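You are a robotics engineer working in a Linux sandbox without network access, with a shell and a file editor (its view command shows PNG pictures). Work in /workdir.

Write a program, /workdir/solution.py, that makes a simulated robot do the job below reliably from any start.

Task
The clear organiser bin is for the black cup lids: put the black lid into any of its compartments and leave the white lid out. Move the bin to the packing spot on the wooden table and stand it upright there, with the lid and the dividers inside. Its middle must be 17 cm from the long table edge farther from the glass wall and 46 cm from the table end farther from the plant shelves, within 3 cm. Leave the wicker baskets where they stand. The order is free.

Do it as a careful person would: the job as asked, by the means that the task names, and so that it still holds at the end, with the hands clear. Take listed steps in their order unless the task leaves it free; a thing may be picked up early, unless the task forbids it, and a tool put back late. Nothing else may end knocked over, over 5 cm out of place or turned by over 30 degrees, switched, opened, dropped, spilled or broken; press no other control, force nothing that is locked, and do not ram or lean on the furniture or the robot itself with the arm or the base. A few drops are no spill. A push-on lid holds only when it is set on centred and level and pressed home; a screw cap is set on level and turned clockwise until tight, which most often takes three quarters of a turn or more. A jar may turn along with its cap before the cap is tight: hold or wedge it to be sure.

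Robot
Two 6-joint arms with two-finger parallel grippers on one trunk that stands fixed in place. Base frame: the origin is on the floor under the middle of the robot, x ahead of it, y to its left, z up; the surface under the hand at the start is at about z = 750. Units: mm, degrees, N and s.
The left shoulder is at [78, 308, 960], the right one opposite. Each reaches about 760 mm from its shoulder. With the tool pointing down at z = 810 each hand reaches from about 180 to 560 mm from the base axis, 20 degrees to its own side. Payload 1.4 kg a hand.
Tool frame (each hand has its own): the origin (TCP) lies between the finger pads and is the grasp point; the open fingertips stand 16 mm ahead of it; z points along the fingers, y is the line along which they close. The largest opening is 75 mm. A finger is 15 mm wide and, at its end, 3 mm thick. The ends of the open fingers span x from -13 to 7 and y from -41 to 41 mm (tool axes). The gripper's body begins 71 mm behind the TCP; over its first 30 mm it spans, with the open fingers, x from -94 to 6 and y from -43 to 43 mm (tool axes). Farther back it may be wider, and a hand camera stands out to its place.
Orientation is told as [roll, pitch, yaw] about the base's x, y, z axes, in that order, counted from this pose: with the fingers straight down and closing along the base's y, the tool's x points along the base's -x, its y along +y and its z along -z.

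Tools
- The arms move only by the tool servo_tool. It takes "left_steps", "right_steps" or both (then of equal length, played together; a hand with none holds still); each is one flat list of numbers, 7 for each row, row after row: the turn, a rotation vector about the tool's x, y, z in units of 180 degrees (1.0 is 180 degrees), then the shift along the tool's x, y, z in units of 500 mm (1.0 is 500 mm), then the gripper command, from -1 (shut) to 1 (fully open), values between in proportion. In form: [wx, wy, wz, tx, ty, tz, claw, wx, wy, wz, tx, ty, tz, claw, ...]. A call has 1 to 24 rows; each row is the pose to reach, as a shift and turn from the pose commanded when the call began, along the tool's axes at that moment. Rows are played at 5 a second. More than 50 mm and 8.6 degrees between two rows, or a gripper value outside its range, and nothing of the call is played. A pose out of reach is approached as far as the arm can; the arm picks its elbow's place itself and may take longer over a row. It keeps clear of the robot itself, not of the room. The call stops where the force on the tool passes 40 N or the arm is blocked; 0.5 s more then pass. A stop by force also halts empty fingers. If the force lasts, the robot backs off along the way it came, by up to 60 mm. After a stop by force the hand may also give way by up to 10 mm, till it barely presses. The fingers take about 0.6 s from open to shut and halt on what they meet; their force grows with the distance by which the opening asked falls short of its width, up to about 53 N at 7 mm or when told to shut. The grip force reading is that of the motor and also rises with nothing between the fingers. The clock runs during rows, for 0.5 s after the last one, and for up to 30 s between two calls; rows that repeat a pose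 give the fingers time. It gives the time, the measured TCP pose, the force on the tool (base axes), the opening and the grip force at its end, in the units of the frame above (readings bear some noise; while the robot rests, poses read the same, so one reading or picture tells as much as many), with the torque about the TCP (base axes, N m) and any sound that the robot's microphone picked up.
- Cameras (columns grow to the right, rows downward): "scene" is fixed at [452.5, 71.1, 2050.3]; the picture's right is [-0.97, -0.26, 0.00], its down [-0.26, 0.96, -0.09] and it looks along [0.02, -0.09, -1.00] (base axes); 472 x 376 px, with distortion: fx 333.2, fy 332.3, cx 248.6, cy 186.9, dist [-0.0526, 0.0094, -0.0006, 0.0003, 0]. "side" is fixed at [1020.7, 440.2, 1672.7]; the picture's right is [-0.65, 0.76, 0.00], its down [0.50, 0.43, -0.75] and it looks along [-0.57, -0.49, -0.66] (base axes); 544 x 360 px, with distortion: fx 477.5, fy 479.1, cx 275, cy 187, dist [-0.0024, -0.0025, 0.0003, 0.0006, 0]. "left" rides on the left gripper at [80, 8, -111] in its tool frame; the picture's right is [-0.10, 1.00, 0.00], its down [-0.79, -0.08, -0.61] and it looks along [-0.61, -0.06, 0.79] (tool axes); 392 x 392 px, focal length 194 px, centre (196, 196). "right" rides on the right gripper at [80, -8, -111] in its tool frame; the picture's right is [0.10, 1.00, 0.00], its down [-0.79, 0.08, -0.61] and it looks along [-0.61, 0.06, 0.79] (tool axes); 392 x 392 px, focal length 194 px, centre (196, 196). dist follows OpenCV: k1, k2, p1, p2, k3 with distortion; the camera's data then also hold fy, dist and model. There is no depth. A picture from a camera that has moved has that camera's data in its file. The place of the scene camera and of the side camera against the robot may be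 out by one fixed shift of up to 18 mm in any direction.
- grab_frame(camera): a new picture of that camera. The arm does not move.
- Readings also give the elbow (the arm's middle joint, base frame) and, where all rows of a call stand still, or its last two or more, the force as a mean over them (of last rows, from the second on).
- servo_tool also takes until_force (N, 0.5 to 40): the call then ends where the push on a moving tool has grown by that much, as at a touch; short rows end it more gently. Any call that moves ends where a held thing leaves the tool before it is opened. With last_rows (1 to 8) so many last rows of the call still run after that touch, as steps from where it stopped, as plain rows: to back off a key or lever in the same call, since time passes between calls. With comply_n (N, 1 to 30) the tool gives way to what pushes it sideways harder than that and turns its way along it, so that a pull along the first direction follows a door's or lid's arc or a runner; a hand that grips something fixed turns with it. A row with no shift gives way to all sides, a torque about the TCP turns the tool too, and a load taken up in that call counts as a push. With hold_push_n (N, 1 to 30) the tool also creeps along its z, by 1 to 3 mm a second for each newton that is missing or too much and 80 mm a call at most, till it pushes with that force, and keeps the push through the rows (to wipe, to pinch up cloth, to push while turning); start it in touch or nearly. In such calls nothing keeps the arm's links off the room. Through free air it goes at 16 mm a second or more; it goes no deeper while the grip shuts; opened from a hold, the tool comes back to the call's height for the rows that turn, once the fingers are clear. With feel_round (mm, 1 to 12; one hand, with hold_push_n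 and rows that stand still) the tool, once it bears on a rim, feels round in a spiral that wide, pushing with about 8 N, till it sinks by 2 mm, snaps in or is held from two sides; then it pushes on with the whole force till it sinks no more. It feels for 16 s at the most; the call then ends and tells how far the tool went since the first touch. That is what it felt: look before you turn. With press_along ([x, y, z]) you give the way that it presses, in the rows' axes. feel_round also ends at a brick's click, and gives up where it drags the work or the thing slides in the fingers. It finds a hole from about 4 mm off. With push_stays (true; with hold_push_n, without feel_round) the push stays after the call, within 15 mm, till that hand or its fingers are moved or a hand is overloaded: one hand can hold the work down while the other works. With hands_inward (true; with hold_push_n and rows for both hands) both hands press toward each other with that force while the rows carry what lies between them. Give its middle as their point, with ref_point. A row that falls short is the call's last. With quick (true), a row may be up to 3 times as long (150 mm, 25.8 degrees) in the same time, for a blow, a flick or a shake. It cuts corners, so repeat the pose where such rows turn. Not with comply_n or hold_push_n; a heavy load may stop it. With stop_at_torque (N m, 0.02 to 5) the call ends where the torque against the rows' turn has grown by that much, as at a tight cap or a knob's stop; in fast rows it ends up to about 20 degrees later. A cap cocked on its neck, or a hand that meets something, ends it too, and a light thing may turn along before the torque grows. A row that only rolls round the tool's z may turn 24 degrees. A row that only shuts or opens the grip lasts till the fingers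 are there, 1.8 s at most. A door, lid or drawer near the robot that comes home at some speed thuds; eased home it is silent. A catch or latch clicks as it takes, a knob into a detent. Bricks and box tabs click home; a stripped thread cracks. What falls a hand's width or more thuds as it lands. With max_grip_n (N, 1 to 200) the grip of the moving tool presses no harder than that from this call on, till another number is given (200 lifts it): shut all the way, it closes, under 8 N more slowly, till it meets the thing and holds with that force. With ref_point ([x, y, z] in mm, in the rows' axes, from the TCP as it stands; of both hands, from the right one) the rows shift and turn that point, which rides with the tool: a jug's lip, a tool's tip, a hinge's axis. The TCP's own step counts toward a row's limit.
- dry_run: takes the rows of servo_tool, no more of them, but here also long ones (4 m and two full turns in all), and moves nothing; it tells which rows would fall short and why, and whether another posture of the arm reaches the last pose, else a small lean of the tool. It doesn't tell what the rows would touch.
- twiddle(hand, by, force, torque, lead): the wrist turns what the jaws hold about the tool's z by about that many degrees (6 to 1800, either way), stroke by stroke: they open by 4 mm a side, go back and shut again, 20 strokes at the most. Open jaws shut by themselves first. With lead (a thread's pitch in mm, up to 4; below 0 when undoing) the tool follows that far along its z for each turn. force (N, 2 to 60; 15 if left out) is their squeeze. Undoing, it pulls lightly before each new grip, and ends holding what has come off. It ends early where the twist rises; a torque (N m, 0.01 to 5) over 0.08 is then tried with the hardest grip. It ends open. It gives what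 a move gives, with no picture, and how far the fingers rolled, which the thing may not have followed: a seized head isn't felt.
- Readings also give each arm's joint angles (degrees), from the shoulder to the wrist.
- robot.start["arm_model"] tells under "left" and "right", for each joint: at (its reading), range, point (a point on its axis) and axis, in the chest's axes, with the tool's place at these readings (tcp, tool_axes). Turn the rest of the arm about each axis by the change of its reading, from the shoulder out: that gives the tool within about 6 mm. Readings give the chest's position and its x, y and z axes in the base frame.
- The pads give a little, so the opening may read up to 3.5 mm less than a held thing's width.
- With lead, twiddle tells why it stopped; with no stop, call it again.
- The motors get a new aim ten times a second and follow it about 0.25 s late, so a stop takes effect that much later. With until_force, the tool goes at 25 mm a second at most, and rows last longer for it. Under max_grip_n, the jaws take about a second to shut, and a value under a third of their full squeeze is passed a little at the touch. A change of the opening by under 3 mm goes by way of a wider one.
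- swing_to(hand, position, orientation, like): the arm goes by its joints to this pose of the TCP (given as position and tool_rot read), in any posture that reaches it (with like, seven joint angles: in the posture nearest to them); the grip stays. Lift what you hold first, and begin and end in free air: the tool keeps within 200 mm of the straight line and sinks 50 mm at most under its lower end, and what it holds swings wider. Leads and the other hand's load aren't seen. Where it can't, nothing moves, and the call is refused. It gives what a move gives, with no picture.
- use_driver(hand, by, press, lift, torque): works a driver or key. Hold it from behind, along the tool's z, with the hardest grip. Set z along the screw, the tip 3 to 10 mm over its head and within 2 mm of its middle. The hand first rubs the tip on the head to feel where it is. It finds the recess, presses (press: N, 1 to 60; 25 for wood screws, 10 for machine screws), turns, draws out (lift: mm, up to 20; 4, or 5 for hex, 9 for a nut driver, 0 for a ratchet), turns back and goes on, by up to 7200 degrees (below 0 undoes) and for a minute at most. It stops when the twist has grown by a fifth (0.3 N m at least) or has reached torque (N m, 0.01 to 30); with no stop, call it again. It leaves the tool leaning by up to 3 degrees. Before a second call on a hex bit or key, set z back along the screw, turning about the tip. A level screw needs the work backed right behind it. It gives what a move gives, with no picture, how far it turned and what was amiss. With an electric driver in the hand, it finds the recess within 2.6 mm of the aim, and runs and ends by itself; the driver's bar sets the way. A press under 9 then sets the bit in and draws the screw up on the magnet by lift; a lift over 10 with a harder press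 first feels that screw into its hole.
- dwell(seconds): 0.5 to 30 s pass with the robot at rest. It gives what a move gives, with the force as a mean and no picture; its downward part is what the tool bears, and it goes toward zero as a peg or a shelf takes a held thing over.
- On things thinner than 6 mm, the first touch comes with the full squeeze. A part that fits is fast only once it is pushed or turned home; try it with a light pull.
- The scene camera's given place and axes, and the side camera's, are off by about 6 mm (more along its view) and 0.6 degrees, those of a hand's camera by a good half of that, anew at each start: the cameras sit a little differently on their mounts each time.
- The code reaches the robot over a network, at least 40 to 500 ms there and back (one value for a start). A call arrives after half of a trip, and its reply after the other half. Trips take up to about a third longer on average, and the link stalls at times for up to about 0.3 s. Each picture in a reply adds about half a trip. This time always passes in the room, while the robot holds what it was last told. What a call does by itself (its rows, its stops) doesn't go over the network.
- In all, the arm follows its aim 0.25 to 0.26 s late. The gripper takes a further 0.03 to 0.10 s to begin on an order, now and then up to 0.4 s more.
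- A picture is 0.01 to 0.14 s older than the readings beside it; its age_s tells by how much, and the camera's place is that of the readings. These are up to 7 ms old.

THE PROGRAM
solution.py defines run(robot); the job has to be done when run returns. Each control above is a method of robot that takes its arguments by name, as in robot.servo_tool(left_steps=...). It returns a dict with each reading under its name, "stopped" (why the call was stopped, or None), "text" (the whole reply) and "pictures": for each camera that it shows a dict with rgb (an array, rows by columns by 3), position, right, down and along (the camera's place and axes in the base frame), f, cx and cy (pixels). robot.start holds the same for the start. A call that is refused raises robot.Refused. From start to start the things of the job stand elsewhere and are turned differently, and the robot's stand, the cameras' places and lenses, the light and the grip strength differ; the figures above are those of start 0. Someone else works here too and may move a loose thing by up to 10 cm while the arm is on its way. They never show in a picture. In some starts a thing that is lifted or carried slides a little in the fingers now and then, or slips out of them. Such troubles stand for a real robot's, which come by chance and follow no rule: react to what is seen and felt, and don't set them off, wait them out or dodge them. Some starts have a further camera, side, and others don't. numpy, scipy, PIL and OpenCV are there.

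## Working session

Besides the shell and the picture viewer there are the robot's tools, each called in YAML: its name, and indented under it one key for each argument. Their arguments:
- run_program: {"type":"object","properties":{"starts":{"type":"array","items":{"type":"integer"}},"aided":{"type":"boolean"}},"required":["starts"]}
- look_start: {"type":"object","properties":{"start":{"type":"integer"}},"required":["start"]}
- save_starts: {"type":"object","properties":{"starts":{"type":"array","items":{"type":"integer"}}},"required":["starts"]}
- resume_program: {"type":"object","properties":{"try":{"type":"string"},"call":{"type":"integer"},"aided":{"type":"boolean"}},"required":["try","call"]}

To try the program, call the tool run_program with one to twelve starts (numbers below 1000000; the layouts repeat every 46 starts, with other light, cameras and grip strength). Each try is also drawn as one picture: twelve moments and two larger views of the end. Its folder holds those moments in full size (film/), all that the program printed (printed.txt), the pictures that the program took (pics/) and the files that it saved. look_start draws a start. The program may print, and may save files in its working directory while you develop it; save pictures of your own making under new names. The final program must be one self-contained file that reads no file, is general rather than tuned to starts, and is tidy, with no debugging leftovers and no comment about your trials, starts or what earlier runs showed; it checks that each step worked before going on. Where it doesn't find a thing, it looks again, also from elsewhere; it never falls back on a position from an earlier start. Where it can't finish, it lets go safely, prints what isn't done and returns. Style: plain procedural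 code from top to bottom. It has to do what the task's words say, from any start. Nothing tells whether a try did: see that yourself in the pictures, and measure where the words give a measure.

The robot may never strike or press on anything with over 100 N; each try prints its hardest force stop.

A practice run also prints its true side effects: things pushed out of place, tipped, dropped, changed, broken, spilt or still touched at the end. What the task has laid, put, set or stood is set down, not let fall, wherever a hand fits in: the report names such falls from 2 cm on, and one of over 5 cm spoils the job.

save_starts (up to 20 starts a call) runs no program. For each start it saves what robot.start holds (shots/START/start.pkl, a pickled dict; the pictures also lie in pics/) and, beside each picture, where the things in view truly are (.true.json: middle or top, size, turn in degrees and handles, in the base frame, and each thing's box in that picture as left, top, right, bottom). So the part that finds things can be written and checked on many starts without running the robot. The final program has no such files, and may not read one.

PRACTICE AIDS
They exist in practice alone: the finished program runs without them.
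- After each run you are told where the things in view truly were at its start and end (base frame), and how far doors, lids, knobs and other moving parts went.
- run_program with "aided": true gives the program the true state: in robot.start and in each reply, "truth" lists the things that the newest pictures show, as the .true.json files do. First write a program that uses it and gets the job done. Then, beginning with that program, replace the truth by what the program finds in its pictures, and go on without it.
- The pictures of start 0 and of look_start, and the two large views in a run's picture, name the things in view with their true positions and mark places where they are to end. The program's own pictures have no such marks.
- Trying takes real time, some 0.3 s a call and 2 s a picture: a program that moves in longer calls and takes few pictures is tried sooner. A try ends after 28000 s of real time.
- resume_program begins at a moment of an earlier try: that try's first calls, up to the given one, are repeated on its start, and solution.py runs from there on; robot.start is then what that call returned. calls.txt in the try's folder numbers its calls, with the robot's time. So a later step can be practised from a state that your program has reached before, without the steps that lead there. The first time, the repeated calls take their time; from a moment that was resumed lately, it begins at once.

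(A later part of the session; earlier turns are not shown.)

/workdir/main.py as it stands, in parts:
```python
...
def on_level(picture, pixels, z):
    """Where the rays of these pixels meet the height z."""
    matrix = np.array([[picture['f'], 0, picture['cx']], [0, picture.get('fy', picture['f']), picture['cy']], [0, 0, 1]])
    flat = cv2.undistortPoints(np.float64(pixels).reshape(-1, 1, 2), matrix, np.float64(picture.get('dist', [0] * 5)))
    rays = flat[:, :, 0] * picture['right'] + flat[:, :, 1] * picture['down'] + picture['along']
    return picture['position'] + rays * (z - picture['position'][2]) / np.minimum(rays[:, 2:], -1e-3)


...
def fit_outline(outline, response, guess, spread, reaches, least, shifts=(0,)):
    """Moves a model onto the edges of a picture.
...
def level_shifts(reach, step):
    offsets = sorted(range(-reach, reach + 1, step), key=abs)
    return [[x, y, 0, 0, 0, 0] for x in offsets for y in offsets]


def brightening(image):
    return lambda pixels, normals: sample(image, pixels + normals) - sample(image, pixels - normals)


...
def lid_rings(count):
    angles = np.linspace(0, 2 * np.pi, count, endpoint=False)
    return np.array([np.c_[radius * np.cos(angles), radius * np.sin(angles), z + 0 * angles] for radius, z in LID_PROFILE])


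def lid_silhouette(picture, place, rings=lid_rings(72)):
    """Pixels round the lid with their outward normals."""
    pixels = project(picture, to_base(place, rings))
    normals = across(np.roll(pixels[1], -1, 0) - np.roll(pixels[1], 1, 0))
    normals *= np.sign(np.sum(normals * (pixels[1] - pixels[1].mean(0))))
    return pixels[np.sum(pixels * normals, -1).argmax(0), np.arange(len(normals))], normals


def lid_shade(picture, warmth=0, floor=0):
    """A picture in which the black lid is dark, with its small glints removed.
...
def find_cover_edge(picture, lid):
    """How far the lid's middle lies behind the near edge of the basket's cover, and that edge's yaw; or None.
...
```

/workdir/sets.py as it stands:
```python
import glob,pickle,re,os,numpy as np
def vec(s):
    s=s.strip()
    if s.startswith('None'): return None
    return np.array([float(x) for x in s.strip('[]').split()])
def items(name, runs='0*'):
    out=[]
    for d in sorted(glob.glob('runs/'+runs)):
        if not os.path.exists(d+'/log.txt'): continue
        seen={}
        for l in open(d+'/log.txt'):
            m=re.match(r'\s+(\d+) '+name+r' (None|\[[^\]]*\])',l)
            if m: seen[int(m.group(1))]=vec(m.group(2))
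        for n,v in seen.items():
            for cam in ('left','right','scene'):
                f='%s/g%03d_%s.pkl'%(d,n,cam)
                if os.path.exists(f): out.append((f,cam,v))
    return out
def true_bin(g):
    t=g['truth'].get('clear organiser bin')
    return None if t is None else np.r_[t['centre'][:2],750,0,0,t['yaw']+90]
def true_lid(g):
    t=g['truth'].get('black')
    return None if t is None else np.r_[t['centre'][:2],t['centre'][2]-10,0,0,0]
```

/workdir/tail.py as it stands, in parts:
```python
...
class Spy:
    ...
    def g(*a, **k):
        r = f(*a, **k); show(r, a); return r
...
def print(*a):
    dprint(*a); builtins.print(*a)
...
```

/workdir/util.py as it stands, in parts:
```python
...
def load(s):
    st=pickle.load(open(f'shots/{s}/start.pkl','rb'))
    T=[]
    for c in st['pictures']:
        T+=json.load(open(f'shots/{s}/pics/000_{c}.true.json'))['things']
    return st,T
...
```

View /workdir/v/a.png

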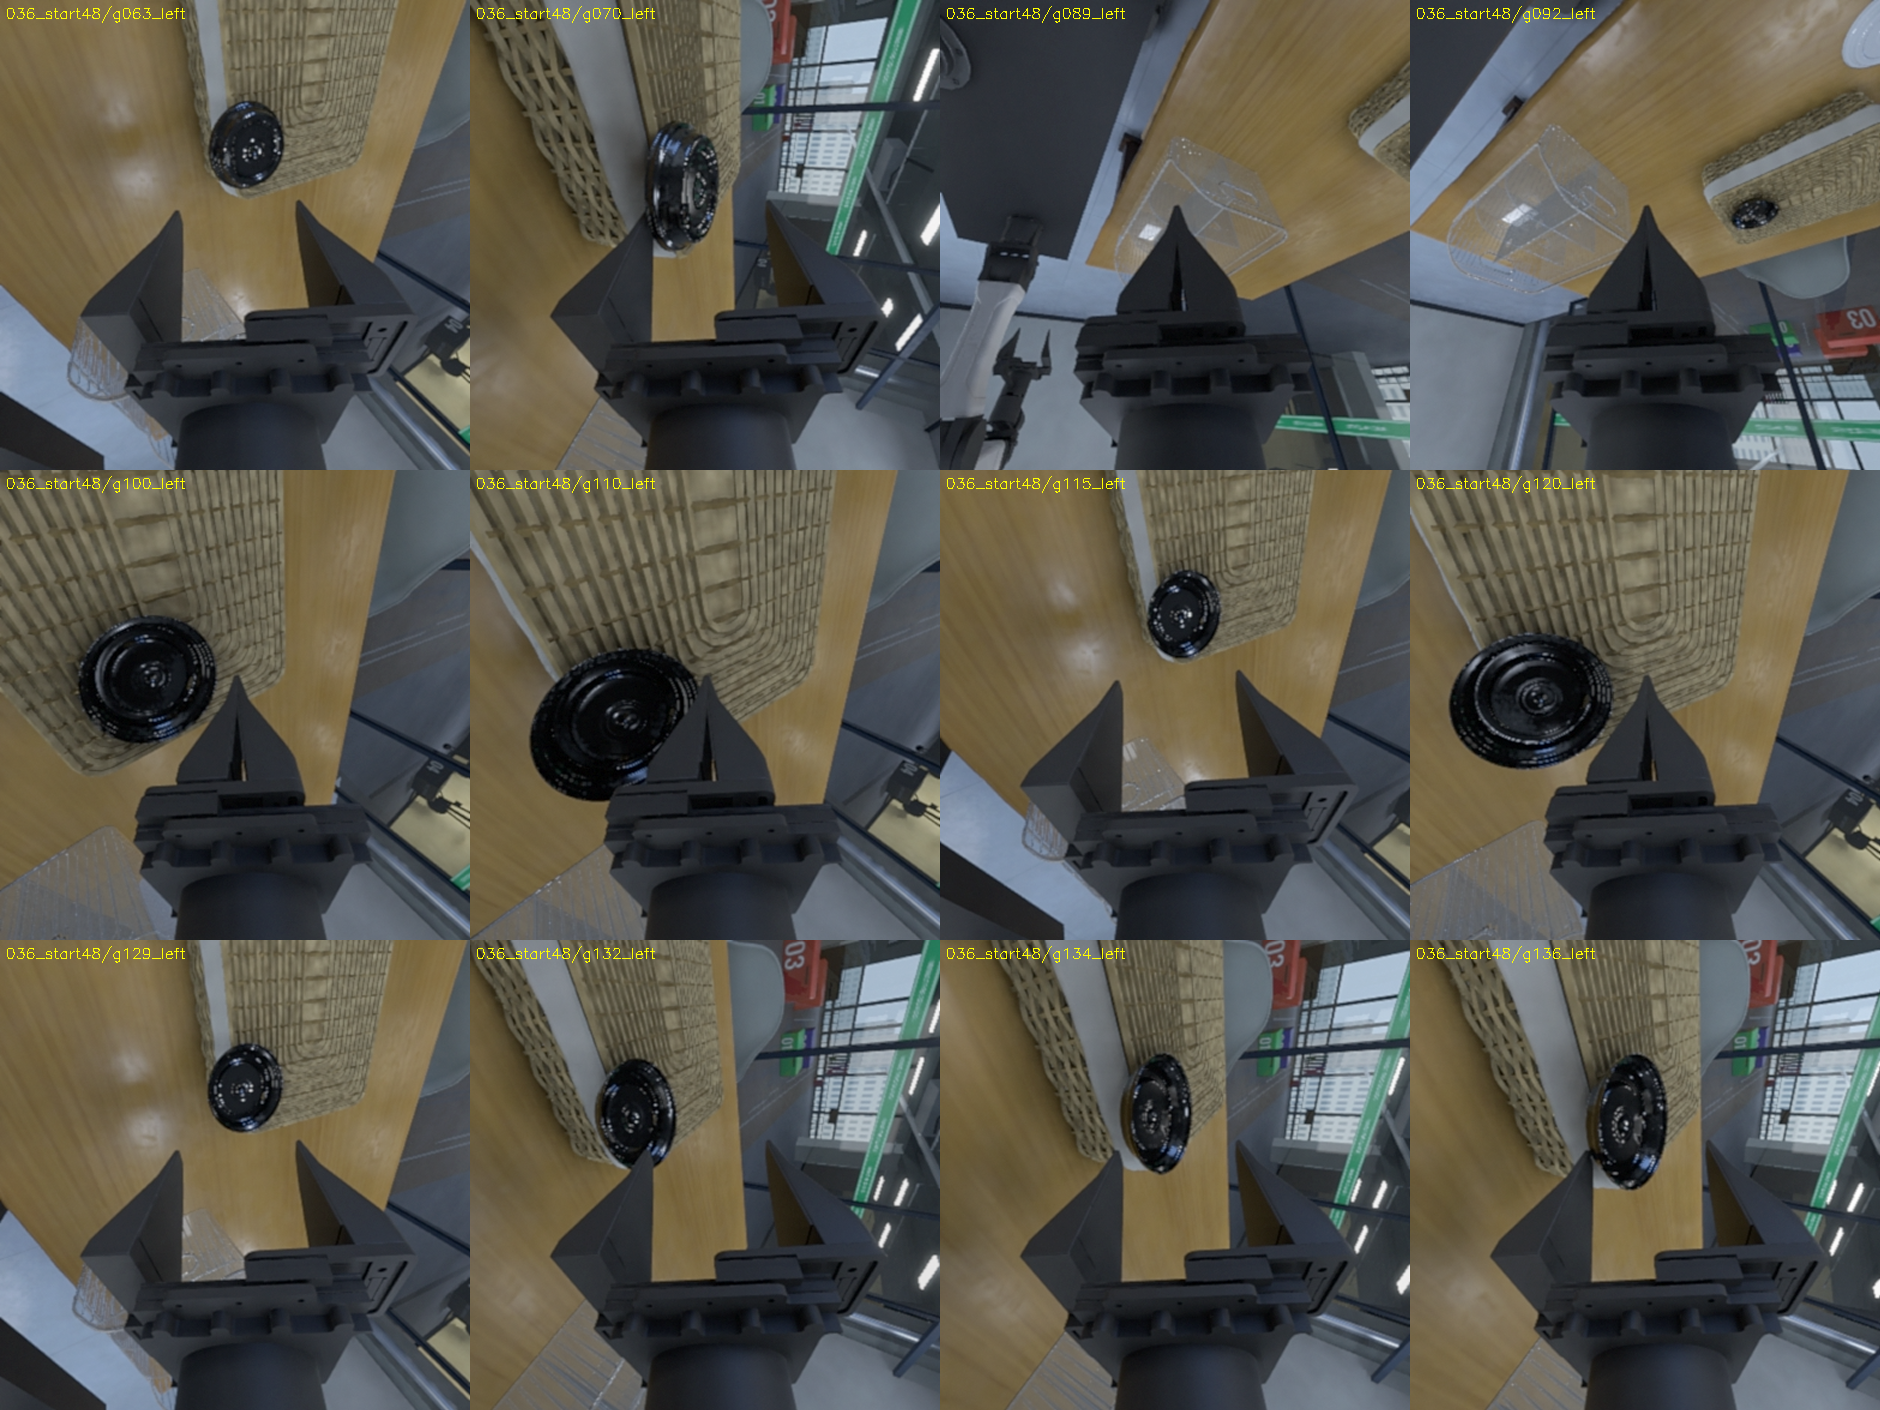

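```bash
cd /workdir && cat resume.py; for f in x1.py x2.py x3.py x4.py x5.py x6.py x7.py xc.py dbg.py; do echo "=== $f"; head -40 $f; done; ls runs | head -40; head -20 runs/036_start48/calls.txt
```

```text
def resumed(robot, start, table=None):
    spy = Spy(robot); st = pickle.load(open('/workdir/shots/%d/start.pkl' % start, 'rb')); spy.start = st
    bot = connect(spy); calibrate_on_fingers(bot, st['pictures']['left'])
    bot.reading = robot.dwell(seconds=0.5)
    for h in SIDES: bot.aim[h] = tool_pose(bot, h); bot.opening[h] = FULL_OPENING if bot.reading[h + '_opening'] > 70 else bot.reading[h + '_opening']
    return bot
def resync(bot, hand, pose):
    like = np.insert(solve_arm(bot, hand, pose)[0], 2, 0)
    bot.reading = bot.robot.swing_to(hand=hand, position=pose[0].tolist(), orientation=Rotation.from_matrix(pose[1] @ TOOL_DOWN).as_euler('xyz', degrees=True).tolist(), like=like.tolist())
    bot.aim[hand] = pose; D.n += 1
    p = tool_pose(bot, hand); dprint('resync err', p[0] - pose[0], turn_vector(p[1] @ pose[1].T), bot.reading['text'][:300])
=== x1.py

def ring_pose(lid, pitch, opening, inner, height):
    """far finger's tip at (inner, height)"""
    axes = tool_axes(0, pitch, 90)
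    p = np.radians(pitch); upwards = np.array([np.sin(p), 0, np.cos(p)])
    return pose_at(lid, np.array([inner, 0, height]) - FINGERTIP * axes[:, 2] - opening / 2 * upwards - 1.5 * axes[:, 0], 0, pitch, 90)
def run(robot):
    bot = connect(Spy(robot)); calibrate_on_fingers(bot, robot.start['pictures']['left'])
    rise(bot, 'left'); t = D.truth['black']
    table = np.array([180, -610, 750, 0, 0, 0.])
    lid = np.r_[t['centre'][:2], 853, 0, 0, 0]
    lid, _ = inspect_lid(bot, table, lid)
    for pitch, op, inner, push, F in [(75, 42, -14, 11, 10), (62, 36, -20, 12, 10), (82, 42, -14, 9, 25), (70, 70, 15, 11, 8)]:
        dprint('TRIAL', pitch, op, inner, push, F)
        try:
            swing(bot, 'left', ring_pose(lid, pitch, op, inner, 70), op)
            lid = follow_lid(bot, lid, (18, 18, 12, 2.5))
            move(bot, 'left', ring_pose(lid, pitch, op, inner, 30), 10)
            lid = follow_lid(bot, lid, (7, 7, 3, 1))
            for h in (22, 18, 15, push):
                move(bot, 'left', ring_pose(lid, pitch, op, inner, h), 3)
            look(bot, 'left')
            p0 = bot.aim['left']
            for o in (op - 10, op - 20):
                play(bot, 'left', [ring_pose(lid, pitch, o + 5, inner - (op - o - 5) / 2, push), ring_pose(lid, pitch, o, inner - (op - o) / 2, push)], o, max_grip_n=F)
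                look(bot, 'left')
            set_fingers(bot, 'left', 0, max_grip_n=F); look(bot, 'left')
            here = tool_pose(bot, 'left')
            move(bot, 'left', raised(here, 15), 5); look(bot, 'left')
            move(bot, 'left', raised(here, 2), 5)
        except Setback as s: dprint('setback', s)
        set_fingers(bot, 'left', 40)
        move(bot, 'left', raised(tool_pose(bot, 'left'), 50), 12); look(bot, 'left')
        t = D.truth['black']; lid = np.r_[t['centre'][:2], lid[2:]]
=== x2.py

def press_pose(lid, pitch, height, shift=(0, 0)):
    axes = tool_axes(0, pitch, 90)
    return pose_at(lid, np.array([*shift, height]) - FINGERTIP * axes[:, 2] - 1.5 * axes[:, 0], 0, pitch, 90)
def run(robot):
    bot = connect(Spy(robot)); calibrate_on_fingers(bot, robot.start['pictures']['left'])
    rise(bot, 'left'); t = D.truth['black']
    table = np.array([180, -610, 750, 0, 0, 0.])
    lid = np.r_[t['centre'][:2], 853, 0, 0, 0]
    lid, _ = inspect_lid(bot, table, lid)
    def trial(name, lid, pitch, push, way):
        dprint('TRIAL', name, pitch, push, way)
        move(bot, 'left', press_pose(lid, pitch, 30), 10); look(bot, 'left'); dprint('   at', D.truth[name]['centre'])
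        move(bot, 'left', press_pose(lid, pitch, 18.5 - push), 5); look(bot, 'left'); dprint('   at', D.truth[name]['centre'])
        move(bot, 'left', press_pose(lid, pitch, 18.5 - push, way), 8); look(bot, 'left'); dprint('   at', D.truth[name]['centre'])
        move(bot, 'left', raised(tool_pose(bot, 'left'), 25), 6); look(bot, 'left'); dprint('   at', D.truth[name]['centre'])
    swing(bot, 'left', press_pose(lid, 60, 70), 0); look(bot, 'left'); look(bot, 'left')
    for pitch, push, way in [(60, 2, (-30, 0)), (60, 6, (50, 0)), (45, 6, (-40, 0)), (75, 6, (0, 40)), (60, 12, (0, -40))]:
        t = D.truth['black']; lid = np.r_[t['centre'][:2], 849, 0, 0, 0] + [3, -3, 0, 0, 0, 0]
        move(bot, 'left', press_pose(lid, pitch, 50))
        trial('black', lid, pitch, push, way)
    rise(bot, 'left')
    for pitch, push, way in [(80, 4, (-80, 0)), (80, 8, (0, 150)), (70, 8, (80, -150))]:
        t = D.truth['white']; lid = np.r_[t['centre'][:2], 746, 0, 0, 0]
        if way[0] < 0: swing(bot, 'left', press_pose(lid, pitch, 200))
        move(bot, 'left', press_pose(lid, pitch, 50))
        trial('white', lid, pitch, push, way)
=== x3.py

def pinch_pose(lid, grip, below=5.0, tipped=0.0, opening=FULL_OPENING, deeper=0.0):
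    pitch = max(grip.pitch, tipped + 2)
    axes, heading, up = tool_axes(grip.azimuth, pitch, 90), yawed(grip.azimuth)[:, 0], np.array([0, 0, 1.0])
    depth, angle = LID_RADIUS - grip.inset * heading[0], np.radians(tipped)
    rim = np.array([-grip.inset, 0, 0]) - depth * heading + 2 * LID_RADIUS * ((1 - np.cos(angle)) * heading + np.sin(angle) * up)
    length = depth / np.cos(np.radians(grip.pitch)) + deeper
    return pose_at(lid, rim - below * up + axes @ [-1, opening / 2, length - FINGERTIP], grip.azimuth, pitch, 90)

def pinch_lid(bot, lid, behind_edge):
    grip = choose_grip(bot, lid, behind_edge)
    swing(bot, 'left', pinch_approach(lid, grip)[0], FULL_OPENING)
    lid = follow_lid(bot, lid, (12, 12, 12, 2.5))
    for stage, stride in ((1, 20), (2, 8), (3, 4)):
        move(bot, 'left', pinch_approach(lid, grip)[stage], stride)
        lid = follow_lid(bot, lid)
    arc = [pinch_pose(lid, grip, 0, share * (grip.pitch - 2), FULL_OPENING - share * (FULL_OPENING - 28)) for share in np.arange(1, 11) / 10]
    play(bot, 'left', [led(bot, 'left', pose) for pose in arc], 28)
    look(bot, 'left')
    if DEEPER:
        arc = [pinch_pose(lid, grip, 0, a, 28) for a in np.linspace(grip.pitch - 2, 54, 11)[1:]]
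        play(bot, 'left', [led(bot, 'left', pose) for pose in arc]); look(bot, 'left')
        move(bot, 'left', pinch_pose(lid, grip, 0, 54, 28, DEEPER), 4); look(bot, 'left')
    set_fingers(bot, 'left', 0, max_grip_n=FORCE); look(bot, 'left')
    move(bot, 'left', raised(tool_pose(bot, 'left'), 40), 12); look(bot, 'left')
    return lid

def run(robot):
    bot = connect(Spy(robot)); calibrate_on_fingers(bot, robot.start['pictures']['left'])
    rise(bot, 'left'); t = D.truth['black']; yaw = t['yaw'] + 90
    table = np.r_[np.array(t['centre']) * [1, 1, 0] + [0, 0, 750] - yawed(yaw) @ [340, 880, 0], 0, 0, yaw]
    lid = None
    for k in range(4):
        t = D.truth['black']
        try:
            lid = pick_up_lid(bot, table, np.r_[t['centre'][:2], 853, 0, 0, yaw]); break
        except Setback as s: dprint('setback', s); rise(bot, 'left')
    if lid is None: return
    base = pose_at(lid, [20, 40, 125], 0, 54, 90); last = bot.reading['left_opening']; seq = [last]
    try:
=== x4.py

def run(robot):
    bot = connect(Spy(robot)); calibrate_on_fingers(bot, robot.start['pictures']['left'])
    rise(bot, 'left'); t = D.truth['black']; yaw = t['yaw'] + 90
    table = np.r_[np.array(t['centre']) * [1, 1, 0] + [0, 0, 750] - yawed(yaw) @ [340, 880, 0], 0, 0, yaw]
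    ok = False
    for k in range(4):
        t = D.truth['black']
        try:
            pick_up_lid(bot, table, np.r_[t['centre'][:2], 853, 0, 0, yaw]); ok = True; break
        except Setback as s: dprint('setback', s); set_fingers(bot, 'left', 75); rise(bot, 'left')
    if not ok: return
    lid = bot.lid_source
    for az, pitch in [(0, 0), (15, 0), (30, 0), (0, 10), (15, 10), (30, 10), (45, 0), (45, 10), (15, 20), (30, 20), (45, 20)]:
        base = pose_at(lid, [30, 40, 70], az, pitch, 90)
        if reachable(bot, 'left', [base] + [(base[0] + yawed(yaw) @ [0, d, 0], base[1]) for d in (-60, 60)], 1): break
    dprint('carry', az, pitch)
    last = bot.reading['left_opening']; seq = [last]
    try:
        for k in range(18):
            move(bot, 'left', (base[0] + yawed(yaw) @ [0, 60 * (-1) ** k, 10 * (k % 3)], base[1]), 30)
            o = bot.reading['left_opening']; seq.append(o)
            if abs(o - last) > 0.5: look(bot, 'left'); last = o
    except Setback as s: seq.append(-1)
    look(bot, 'left')
    print('SEQ', az, pitch, seq)
=== x5.py

def run(robot):
    bot = connect(Spy(robot)); calibrate_on_fingers(bot, robot.start['pictures']['left'])
    rise(bot, 'left'); t = D.truth['black']; yaw = t['yaw'] + 90
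    table = np.r_[np.array(t['centre']) * [1, 1, 0] + [0, 0, 750] - yawed(yaw) @ [340, 880, 0], 0, 0, yaw]
    ok = False
    for k in range(4):
        t = D.truth['black']
        try:
            pick_up_lid(bot, table, np.r_[t['centre'][:2], 853, 0, 0, yaw]); ok = True; break
        except Setback as s: dprint('setback', s); rise(bot, 'left')
    if not ok: return
    lid = bot.lid_source; look(bot, 'left')
    for az in (0, 15, 30, 45):
        base = pose_at(lid, [30, 40, 110], az, CARRY, 90)
        if reachable(bot, 'left', [base] + [(base[0] + yawed(yaw) @ [0, d, 0], base[1]) for d in (-60, 60)], 1): break
    last = bot.reading['left_opening']; seq = [last]
    try:
        for k in range(18):
            move(bot, 'left', (base[0] + yawed(yaw) @ [0, 60 * (-1) ** k, 10 * (k % 3)], base[1]), 30)
            o = bot.reading['left_opening']; seq.append(o)
            if abs(o - last) > 0.5: look(bot, 'left'); last = o
    except Setback as s: seq.append(-1)
    look(bot, 'left')
    print('SEQ', az, seq)
_sf = set_fingers
def set_fingers(bot, hand, *a, **k):
    r = _sf(bot, hand, *a, **k); look(bot, hand); return r
CARRY = 40
=== x6.py

def run(robot):
    bot = resumed(robot, 14); bot.opening['left'] = 0
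    look(bot, 'left')
    ups = swivelled(raised(tool_pose(bot, 'left'), 3), far_edge(bot, FIRST_DEPTH), 40, 8)
    try:
        for k in range(8):
            play(bot, 'left', [led(bot, 'left', ups[k])]); look(bot, 'left')
    except Setback as s: look(bot, 'left')
=== x7.py

_fl = find_lid
def find_lid(picture, table, heights, least):
    return None if 'dist' in picture else _fl(picture, table, heights, least)
=== xc.py
DEEPER, FORCE = 20, 30
=== dbg.py

_sf = set_fingers
def set_fingers(bot, hand, *a, **k):
    r = _sf(bot, hand, *a, **k)
    if hand == 'left': look(bot, hand)
    return r
_ll = lay_lid_down
def lay_lid_down(bot, stand):
    look(bot, 'left'); _ll(bot, stand); look(bot, 'left')
002_start1
004_start0
005_start0
006_start2
006_start6
007_start13
007_start24
007_start7
008_start12
008_start3
008_start34
008_start9
009_start12
009_start29
009_start3
009_start9
010_start12
010_start29
010_start3
010_start9
011_start3
012_start3
013_start12
014_start0
014_start1
014_start12
014_start29
014_start3
014_start9
015_start29
016_start0
016_start1
016_start12
016_start29
016_start3
016_start32
016_start6
016_start9
017_start12
018_start6
1 0.2 s dry_run
2 1.9 s servo_tool
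3 2.1 s dry_run
4 3.9 s servo_tool
5 4.1 s grab_frame
6 8.2 s servo_tool
7 9.1 s swing_to
8 12.7 s servo_tool
9 13.6 s swing_to
10 13.8 s grab_frame
11 17.6 s dry_run
12 21.2 s servo_tool
13 21.4 s grab_frame
14 32.5 s servo_tool
15 33.5 s swing_to
16 33.7 s grab_frame
17 38.0 s dry_run
18 44.1 s servo_tool
19 44.3 s grab_frame
20 52.9 s servo_tool
```

```bash
cd /workdir && grep -l "left the tool" runs/*/log.txt runs/*/printed.txt 2>/dev/null | xargs grep -H "left the tool" | grep -v Setback | cut -c1-200; ls runs | wc -l; python - <<'E'
import json,glob
t=json.load(open(sorted(glob.glob('shots/0/pics/*side*.true.json')+glob.glob('shots/0/*side*.true.json'))[0]))
print(json.dumps(t)[:3500])
E
```

```text
runs/021_start9/log.txt: 64 96s move left 5 p [190.5, 585.9, 957.4] F [0.8, -0.5, 0.5] open 0.0 41.7 q [-45 -24 151   1 116 -69] stopped in row 5 (left hand): the held thing left the tool; the command
runs/024_start4/log.txt: 69 111s swing left 11 p [538.4, 196.0, 1014.7] F [3.5, -2.1, 1.7] open 0.0 7.7 q [ 23   9 113   0 107 -78] stopped in row 5 (left hand): the held thing left the tool; the comm
runs/025_start12/log.txt: 53 56s move left 4 p [566.5, 239.0, 945.2] F [-1.9, 0.3, -0.3] open 0.0 14.4 q [ 14  29  83  38  98 -79] stopped in row 1 (left hand): the held thing left the tool; the comma
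runs/025_start14/log.txt: 41 49s move left 5 p [578.6, 179.4, 972.6] F [2.6, -0.4, -0.2] open 0.2 6.3 q [ 21  29  80  33 100 -68] stopped in row 1 (left hand): the held thing left the tool; the comman
runs/025_start9/log.txt: 54 70s move left 5 p [242.0, 582.8, 997.8] F [-0.3, 1.0, -0.2] open 0.1 30.8 q [-51 -18 126  36  88 -92] stopped in row 1 (left hand): the held thing left the tool; the comman
runs/029_start14/log.txt: 69 103s deepen_grip left 8 p [568.6, 179.7, 952.0] F [-0.2, -0.2, 0.9] open 0.1 0.1 q [ 21  31  79  37  99 -68] stopped in row 8 (left hand): the held thing left the tool; th
runs/036_start48/log.txt: 82 149s move left 4 p [540.0, 216.2, 1016.0] F [0.8, -0.2, 0.3] open 0.0 0.7 q [ 22  10 127 -30 113 -80] stopped in row 4 (left hand): the held thing left the tool; the comma
runs/005_start0/printed.txt:72 left to [638. 252. 908.] err [-12.2   0.3 -34.6] [ 0.1  4.7 -0.2] F [3.2, -0.3, -0.3] open 61.0 0.0 q [5.7, 39.7, 0.0, 85.8, 7.7, 93.9, 3.8] stopped in row 4 (left hand)
runs/007_start24/printed.txt:15 left to [494. 228. 849.] err [0. 0. 0.] [0. 0. 0.] F [-0.4, 0.1, -0.2] open 0.0 28.7 q [ 20.  21. 129. -12. 104. -75.] stopped in row 2 (left hand): the held thing left
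121
{"time_s": 0.0, "things": [{"name": "cup lid", "centre": [520.0, 270.0, 863.0], "size": [94.0, 93.0, 19.0], "yaw": -90.0, "tilt": 0, "foot_top_z": [853.0, 872.0], "box": [353, 307, 403, 352]}, {"name": "clear organiser bin", "centre": [548.0, -341.0, 838.0], "size": [395.0, 250.0, 176.0], "yaw": -90.0, "tilt": 0, "foot_top_z": [750.0, 926.0], "handles": [[555.0, -145.0, 910.0], [555.0, -537.0, 910.0]], "box": [73, 133, 248, 284]}, {"name": "wooden table", "top": [620.0, 100.0, 750.0], "size": [1360.0, 800.0], "yaw": -90.0}, {"name": "long divider", "centre": [543.0, -341.0, 818.0], "size": [378.0, 3.0, 128.0], "yaw": -90.0, "tilt": 0, "foot_top_z": [754.0, 882.0], "box": [117, 157, 216, 241]}, {"name": "short divider", "centre": [546.0, -281.0, 818.0], "size": [236.0, 3.0, 128.0], "yaw": 0.0, "tilt": 0, "foot_top_z": [754.0, 882.0], "box": [143, 184, 216, 238]}, {"name": "cup lid", "centre": [370.0, 331.0, 759.0], "size": [94.0, 93.0, 19.0], "yaw": -90.0, "tilt": 0, "foot_top_z": [750.0, 769.0], "box": [410, 306, 453, 344]}, {"name": "short divider", "centre": [546.0, -401.0, 818.0], "size": [236.0, 3.0, 128.0], "yaw": 0.0, "tilt": 0, "foot_top_z": [754.0, 882.0], "box": [113, 164, 186, 221]}, {"name": "large basket lid", "centre": [600.0, 350.0, 849.0], "size": [300.0, 220.0, 8.0], "yaw": -90.0, "tilt": 0, "foot_top_z": [845.0, 853.0], "box": [294, 305, 468, 374]}, {"name": "large lidded basket", "centre": [600.0, 350.0, 797.0], "size": [300.0, 220.0, 95.0], "yaw": -90.0, "tilt": 0, "foot_top_z": [750.0, 845.0]}]}
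```

```bash
cd /workdir && cat util.py | head -40; cat t60.py; cat > t81.py <<'E'
import sys, glob, pickle, re
import numpy as np
import main as M
np.set_printoptions(linewidth=200, suppress=True, precision=1)
UP = M.lid_rings(72); DOWN = UP * [1, 1, -1] + [0, 0, M.LID_HEIGHT]
def fit(pic, guess, rings, spread=(20,20,20,3)):
    place, matched, in_view = M.fit_outline(lambda v: M.lid_silhouette(pic, v, rings), M.brightening(M.lid_shade(pic, 2, 50)), guess, [*spread, spread[-1], 0.01], (12, 8, 5, 3, 2, 2), 0.07, M.level_shifts(12, 12))
    px, n = M.lid_silhouette(pic, place, rings)
    off = np.linspace(-2, 2, 33)
    s = np.nan_to_num(M.brightening(M.lid_shade(pic, 2, 50))(px[:, None] + off[:, None] * n[:, None], n[:, None]))
    gaps = off[s.argmax(1)]
    return place, matched.sum(), in_view.sum(), np.sqrt(np.mean(gaps[in_view] ** 2))
run = sys.argv[1]
for l in open('runs/%s/log.txt' % run):
    m = re.match(r'\s+(\d+) fit_lid \[(.*)\]', l)
    if m:
        n = int(m[1]); g = np.array(m[2].split(), float); g[3:5] = 0
        d = pickle.load(open('runs/%s/g%03d_left.pkl' % (run, n), 'rb'))
        a, b = fit(d['pic'], g, UP), fit(d['pic'], g - [0, 0, 8, 0, 0, 0], DOWN)
        t = d['truth']['black']
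        print(n, t['centre'], t['tilt'], '| up', a[0][:5], a[1], a[2], '%.2f' % a[3], '| down', b[0][:5], b[1], '%.2f' % b[3], M.find_cover_edge(d['pic'], a[0]), M.find_cover_edge(d['pic'], b[0]))
E
python t81.py 036_start48 | sed -e 's/np.float64//g' -e 's/  */ /g' -e 's/\([0-9]\.[0-9][0-9]\)[0-9]*/\1/g'
```

```text
import json,pickle,os,cv2,numpy as np
def load(s):
    st=pickle.load(open(f'shots/{s}/start.pkl','rb'))
    T=[]
    for c in st['pictures']:
        T+=json.load(open(f'shots/{s}/pics/000_{c}.true.json'))['things']
    return st,T
def get(T,name,black=True):
    for t in T:
        if t['name']==name:
            if name=='cup lid' and (t['centre'][2]>800)!=black: continue
            return t
def project(p,P):
    d=np.asarray(P,float)-p['position']
    z=d@p['along']; z=np.where(z>1,z,np.nan)
    x=d@p['right']/z; y=d@p['down']/z
    if 'dist' in p:
        k1,k2,p1,p2,k3=p['dist']; r2=x*x+y*y
        g=1+k1*r2+k2*r2**2+k3*r2**3
        x,y=x*g+2*p1*x*y+p2*(r2+2*x*x), y*g+p1*(r2+2*y*y)+2*p2*x*y
    return np.stack([p['cx']+p['f']*x,p['cy']+p.get('fy',p['f'])*y],-1)
def tframe(T):
    b=get(T,'cup lid'); a=np.radians(b['yaw']+90)
    ex=np.array([np.cos(a),np.sin(a),0]); ey=np.array([-np.sin(a),np.cos(a),0])
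    o=np.array([*b['centre'][:2],0])-340*ex-880*ey
    return o,ex,ey
def ortho(p,o,ex,ey,z,xr,yr,res):
    xs=np.arange(xr[1],xr[0],-res); ys=np.arange(yr[1],yr[0],-res)
    P=o+xs[:,None,None]*ex+ys[None,:,None]*ey+np.array([0,0,z])
    uv=np.nan_to_num(project(p,P),nan=-9).astype(np.float32)
    return cv2.remap(p['rgb'],uv[...,0],uv[...,1],cv2.INTER_CUBIC)
def mont(ims,n,fn):
    H=max(i.shape[0] for i in ims);W=max(i.shape[1] for i in ims)
    ims=[cv2.copyMakeBorder(i,0,H-i.shape[0],0,W-i.shape[1],0) for i in ims]
    while len(ims)%n: ims.append(np.zeros_like(ims[0]))
    cv2.imwrite(fn,np.vstack([np.hstack(ims[i:i+n]) for i in range(0,len(ims),n)])[...,::-1])
import sys,pickle,glob
from sets import *
exec(open('main.py').read())
from util import mont
ims=[]
want=sys.argv[1:]
for w in want:
    r,n=w.split('/')
    for f,cam,v in items('fit_lid',r):
        if 'g%03d'%int(n) not in f: continue
        g=pickle.load(open(f,'rb')); p=g['pic']; t=true_lid(g)
        im=cv2.resize(np.uint8(255*(p['rgb']/255.)**0.7),None,fx=4,fy=4,interpolation=cv2.INTER_CUBIC)
        if v is not None:
            for q in lid_silhouette(p,v)[0]: cv2.circle(im,tuple(np.int32(q*4+1.5)),2,(0,255,0),-1)
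        c=np.int32(project(p,t[:3] if v is None else v[:3])*4); c=np.clip(c,300,1568-300)
        im=im[c[1]-300:c[1]+300,c[0]-300:c[0]+300].copy()
        cv2.putText(im,w+' '+str(None if v is None else v.round()[:5])+str(t[:3]),(5,18),0,0.5,(255,255,0),1); ims.append(im)
mont(ims,3,'v/a.png')
47 [570.0, 220.0, 863.0] 0 | up [580.4 214.4 863.9 -0. -0.5] 72 72 0.43 | down [580.4 214.4 850.7 -1.5 -1.7] 72 0.59 ((30.0), (1.90)) ((26.0), (0.90))
50 [570.0, 220.0, 863.0] 0 | up [575. 215.1 860.9 -0.5 -1.3] 70 72 0.62 | down [575.1 214.5 848.4 -3.9 -2.1] 62 0.92 ((30.0), (1.89)) ((29.0), (1.89))
52 [570.0, 220.0, 863.0] 0 | up [572.7 215.5 859.4 -0. -1.8] 53 59 0.86 | down [573.5 215.7 844.6 -0.5 -2.3] 55 0.83 None None
54 [570.0, 220.0, 863.0] 0 | up [570.7 213.3 859.3 0.5 -1.6] 46 48 0.72 | down [571.1 213.2 843.7 -0.3 -1.3] 40 0.88 None None
56 [564.0, 219.0, 863.0] 0 | up [564.7 211.6 860.1 0.6 -1.6] 39 40 0.52 | down [565.2 211.9 845. 0.3 -1.4] 38 1.06 None None
58 [559.0, 217.0, 863.0] 0 | up [558.9 210.1 860.1 1. -1.5] 39 42 0.76 | down [559.5 210.2 844.8 0.2 -1.1] 36 1.01 ((20.0), (0.89)) ((20.0), (0.90))
63 [559.0, 217.0, 863.0] 0 | up [569.1 207.6 866.1 -0.9 -0.8] 72 72 0.29 | down [569.4 207.4 853.2 -1.2 -2.3] 65 0.86 ((17.0), (1.90)) ((11.0), (0.90))
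66 [559.0, 217.0, 863.0] 0 | up [557. 209.7 872.3 -1.7 -2.7] 61 63 0.62 | down [544.9 213.9 874.7 -1.7 -0.8] 46 1.09 ((21.0), (-0.09)) ((9.0), (1.89))
68 [559.0, 217.0, 863.0] 0 | up [552.6 211. 872.6 -1.7 -3.3] 68 72 0.79 | down [558.2 202.5 866.6 1.1 -6.7] 53 1.19 ((23.0), (-1.09)) ((11.0), (6.90))
70 [559.0, 217.0, 863.0] 0 | up [551.2 214.5 872.1 -1.7 -3.4] 58 63 0.84 | down [583.1 198.9 861.1 -2.4 -4.6] 50 1.16 ((20.0), (0.90)) ((30.0), (-0.09))
97 [621.0, 220.0, 863.0] 180 | up [631.2 214.8 879. 1.1 0.1] 72 72 0.59 | down [631.7 214.7 864.5 -0.7 -1.4] 71 0.46 ((78.0), (-1.10)) ((80.0), (-2.09))
100 [621.0, 220.0, 863.0] 180 | up [625. 215.9 879.7 1.9 -1.3] 53 55 0.85 | down [625.5 216.1 865.3 0.6 -2.5] 57 0.67 None None
102 [621.0, 220.0, 863.0] 180 | up [623.1 215.1 876.9 2.2 -2.2] 44 57 1.11 | down [624. 215. 862.8 -0.9 -3.5] 58 0.65 None None
104 [621.0, 220.0, 863.0] 180 | up [620.8 213.5 877.2 2.2 -1.7] 35 37 0.99 | down [621.5 213.8 862.9 0.6 -2.5] 38 0.92 None None
106 [597.0, 219.0, 863.0] 180 | up [596.2 211.8 881. 0.8 -0.8] 26 34 1.21 | down [596.8 212. 863.7 0.5 -1.2] 30 1.18 None None
108 [574.0, 217.0, 863.0] 180 | up [573.3 210.3 880.3 0.9 -1.6] 28 34 1.12 | down [574.1 210.2 863.5 0.9 -2.2] 33 1.03 None None
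110 [561.0, 215.0, 863.0] 180 | up [560.5 207. 876.3 1. -1.6] 33 35 1.28 | down [560.8 208.4 863.2 1.3 -2.2] 33 0.78 None ((22.0), (-0.09))
115 [561.0, 215.0, 863.0] 180 | up [571.4 206.1 880.8 1.6 1.1] 68 72 0.78 | down [571.1 206.1 869.1 -0.2 -0.5] 69 0.62 ((26.0), (1.89)) ((19.0), (1.90))
118 [561.0, 215.0, 863.0] 180 | up [566.1 210.3 876. 1.2 -1.4] 51 56 0.71 | down [566.8 210.4 861.4 -0.4 -2.7] 56 0.53 ((24.0), (-0.10)) ((20.0), (1.90))
120 [561.0, 215.0, 863.0] 180 | up [562.8 209.8 869.8 2.1 1.2] 50 66 1.08 | down [564.2 210.7 860.3 -0.9 -3.1] 60 0.57 None None
122 [561.0, 215.0, 863.0] 180 | up [560.8 207.9 874.1 1.5 -0.8] 32 37 1.15 | down [561.4 208.4 859.7 0.3 -1.8] 43 0.84 None None
124 [550.0, 213.0, 863.0] 180 | up [549.2 205.4 874.1 2.1 -0.9] 30 35 0.94 | down [550. 206.1 860.2 0.3 -2.2] 34 0.85 ((9.0), (0.89)) ((11.0), (-0.09))
129 [546.0, 213.0, 863.0] 180 | up [556.9 201.9 877.7 1.1 0.7] 70 72 0.66 | down [555.9 202.2 867.4 -0.6 -0.6] 72 0.37 ((10.0), (2.89)) ((5.0), (0.90))
132 [546.0, 213.0, 863.0] 180 | up [548.7 202.3 879.1 1.2 3.4] 57 63 0.83 | down [549.5 202.5 871.1 -2. -0.4] 54 0.90 ((16.0), (4.89)) ((9.0), (0.89))
134 [546.0, 213.0, 863.0] 180 | up [550.4 201.1 876.3 1.1 4.2] 63 72 0.89 | down [542.8 204.9 871.3 -1.7 -3.1] 62 0.65 ((25.0), (4.90)) ((8.0), (0.89))
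136 [557.0, 213.0, 863.0] 180 | up [559.4 204.8 875.5 1.6 3.3] 62 72 0.99 | down [565.9 204.4 868.5 -1.4 1.2] 58 0.97 ((34.0), (4.90)) ((32.0), (-0.10))
160 [636.0, 205.0, 863.0] 180 | up [646.4 198.5 877.3 2. 1. ] 61 68 0.98 | down [646.7 198.3 865.2 0.2 -0.7] 60 0.87 ((94.0), (0.89)) ((95.0), (0.90))
163 [636.0, 205.0, 863.0] 180 | up [637.4 197.5 880.4 1.7 -0.7] 43 50 0.94 | down [638.1 197.7 865.6 0.6 -2.2] 50 0.82 None None
165 [636.0, 205.0, 863.0] 180 | up [635.1 200.3 881. 1.1 -0.7] 38 44 1.00 | down [636. 200. 865.5 -0.3 -2.8] 49 0.77 None None
167 [636.0, 205.0, 863.0] 180 | up [633.6 201.1 880.4 1.9 -1.7] 36 37 0.92 | down [634.5 201. 865.5 0.4 -2. ] 34 1.03 None None
169 [614.0, 206.0, 863.0] 180 | up [610.6 199.8 884.1 0.9 -1.1] 21 30 1.19 | down [611.7 198.9 867.6 -0.1 -0.1] 25 1.17 None None
171 [594.0, 207.0, 863.0] 180 | up [590.6 199.7 882.9 0.7 -1.5] 27 32 1.07 | down [588.7 200.9 872. 0.3 0.5] 26 1.17 None None
173 [570.0, 207.0, 863.0] 180 | up [566.8 200. 883.1 1. -1.3] 28 32 0.96 | down [566.8 199.9 868.1 0.3 -0.8] 29 1.01 None None
175 [561.0, 208.0, 863.0] 180 | up [557.7 200.6 882. 0.8 -1.4] 31 32 0.56 | down [557.8 200.9 868.1 0.2 -0.6] 28 0.94 ((24.0), (-0.10)) ((25.0), (-3.09))
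180 [561.0, 208.0, 863.0] 180 | up [572.7 196.4 878.2 1.1 0.6] 67 72 0.74 | down [571.9 196.7 868.1 -0.3 -1. ] 71 0.42 ((28.0), (0.89)) ((21.0), (0.90))
183 [561.0, 208.0, 863.0] 180 | up [566.3 203. 875.7 1.8 -0.3] 56 57 0.63 | down [566.7 202.7 860.9 -0.7 -2. ] 60 0.49 ((18.0), (2.89)) ((17.0), (2.90))
185 [561.0, 208.0, 863.0] 180 | up [562.7 201.5 869.8 2.6 0.6] 51 63 0.96 | down [564.4 202.5 860.4 -0.7 -3.5] 60 0.56 None None
187 [561.0, 208.0, 863.0] 180 | up [557.5 192.8 859.6 -0.1 0.6] 38 52 1.02 | down [561.9 199.7 859.3 -0.5 -2. ] 48 0.74 ((13.0), (1.90)) None
189 [546.0, 209.0, 863.0] 180 | up [545.1 200.1 873.6 2.1 -1. ] 31 36 0.96 | down [546.1 201. 860.3 0.6 -2.5] 37 0.76 ((4.0), (0.89)) ((6.0), (-0.09))
```

```bash
cd /workdir && for r in runs/031_* runs/032_* runs/036_*; do echo -n "$r: "; awk '/deepen_grip/{f=1} f && /left [0-9]+ p/ {for(i=1;i<=NF;i++) if($i=="open") printf "%s ", $(i+1)} /lay_lid_down/{f=0}' $r/log.txt | cut -c1-200; echo; done
```

```text
runs/031_start1: 17.6 23.8 23.8 15.4 15.3 15.3 15.3 15.3 15.3 15.3 15.2 15.2 30.0 30.0 

runs/031_start10: 17.3 24.4 24.4 15.4 15.3 14.4 13.9 13.9 13.9 13.9 13.9 13.9 30.1 29.9 

runs/031_start14: 17.7 23.8 23.8 16.7 15.4 13.6 13.6 13.6 13.6 13.6 13.6 13.6 29.8 29.3 

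runs/031_start15: 17.4 24.5 24.5 16.0 15.6 15.6 13.7 13.7 13.7 13.7 13.7 13.7 29.6 29.6 

runs/031_start29: 19.0 23.9 23.8 18.3 17.6 17.6 17.6 18.0 18.0 18.0 18.0 18.0 30.1 30.1 

runs/031_start32: 17.9 23.6 23.6 15.6 15.5 15.5 15.5 15.1 15.1 15.1 15.1 15.1 30.4 30.4 

runs/031_start5: 18.1 23.9 24.0 16.9 16.6 16.6 16.3 16.3 16.3 16.3 16.7 16.7 30.2 30.2 

runs/031_start6: 17.4 24.4 24.4 15.2 15.1 15.1 14.7 14.7 14.7 14.7 14.7 14.7 30.0 29.8 

runs/032_start48: 17.5 23.6 23.6 15.9 15.9 15.9 13.9 13.4 13.4 13.4 13.4 13.4 13.4 13.4 13.4 13.4 13.4 13.4 13.4 13.4 13.4 13.4 13.4 13.4 13.4 13.4 13.4 13.4 13.4 13.4 13.4 13.4 13.4 13.4 13.4 13.4 30.2 30.1 

runs/032_start49: 17.6 23.5 23.5 15.4 15.4 15.3 15.3 15.3 15.3 15.3 15.3 15.3 30.1 30.1 

runs/032_start51: 17.6 23.7 23.6 16.3 16.0 16.0 15.9 15.9 15.9 15.9 15.9 15.9 30.1 30.0 

runs/032_start53: 16.9 23.7 23.7 15.2 15.1 15.1 15.1 15.1 15.1 15.1 15.1 15.1 30.3 30.3 

runs/032_start55: 17.1 24.4 24.4 14.8 14.7 14.7 14.7 14.7 14.8 14.8 14.8 14.8 29.9 29.9 

runs/032_start57: 16.6 23.9 23.9 15.0 15.0 15.0 15.0 13.9 13.9 13.8 13.8 13.8 29.8 29.8 

runs/032_start59: 16.7 23.7 23.8 15.4 13.9 13.9 13.9 13.9 13.9 13.9 13.9 13.9 13.9 13.9 13.9 13.9 13.9 13.9 13.9 13.9 13.9 13.9 13.9 13.9 13.9 13.9 13.9 13.9 13.9 13.9 13.9 13.9 13.9 13.9 13.9 30.2 30.1 

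runs/032_start62: 17.8 24.0 24.0 16.2 16.1 16.1 16.1 15.5 15.5 15.5 15.5 15.5 29.7 29.6 

runs/032_start63: 17.6 23.5 23.5 15.5 15.5 15.5 15.5 15.5 15.5 15.5 14.8 14.8 30.0 30.0 

runs/032_start64: 17.6 23.5 23.5 15.4 15.4 14.0 14.0 14.0 13.9 13.9 13.9 13.9 29.9 29.6 

runs/032_start65: 17.7 23.8 23.7 15.9 15.8 15.8 15.8 15.7 15.7 15.7 15.7 15.7 30.7 30.7 

runs/036_start48: 17.7 23.5 23.5 16.6 16.1 16.1 0.0 69.1 75.4 0.1 0.1 75.2 3.8 0.0 0.0 0.0 0.0 0.0 0.0 0.0 75.1 30.1 0.0 0.0 0.0 0.0 0.0 75.1 75.1 75.1 75.1 75.1 28.0 0.0 0.0 69.4 75.1 0.1 0.1 0.1 0.1 75.2 29.1 0.0 0.0

runs/036_start55: 17.5 24.4 24.4 15.3 15.2 15.2 15.2 15.2 14.6 14.6 14.6 14.6 30.1 30.1 

runs/036_start59: 17.9 24.0 24.0 16.6 16.2 15.8 15.8 15.8 15.7 15.2 15.2 15.2 30.0 30.0 

runs/036_start82: 17.6 24.6 24.6 15.8 15.6 15.6 15.6 15.6 15.5 15.2 15.2 15.2 30.1 30.1 
```

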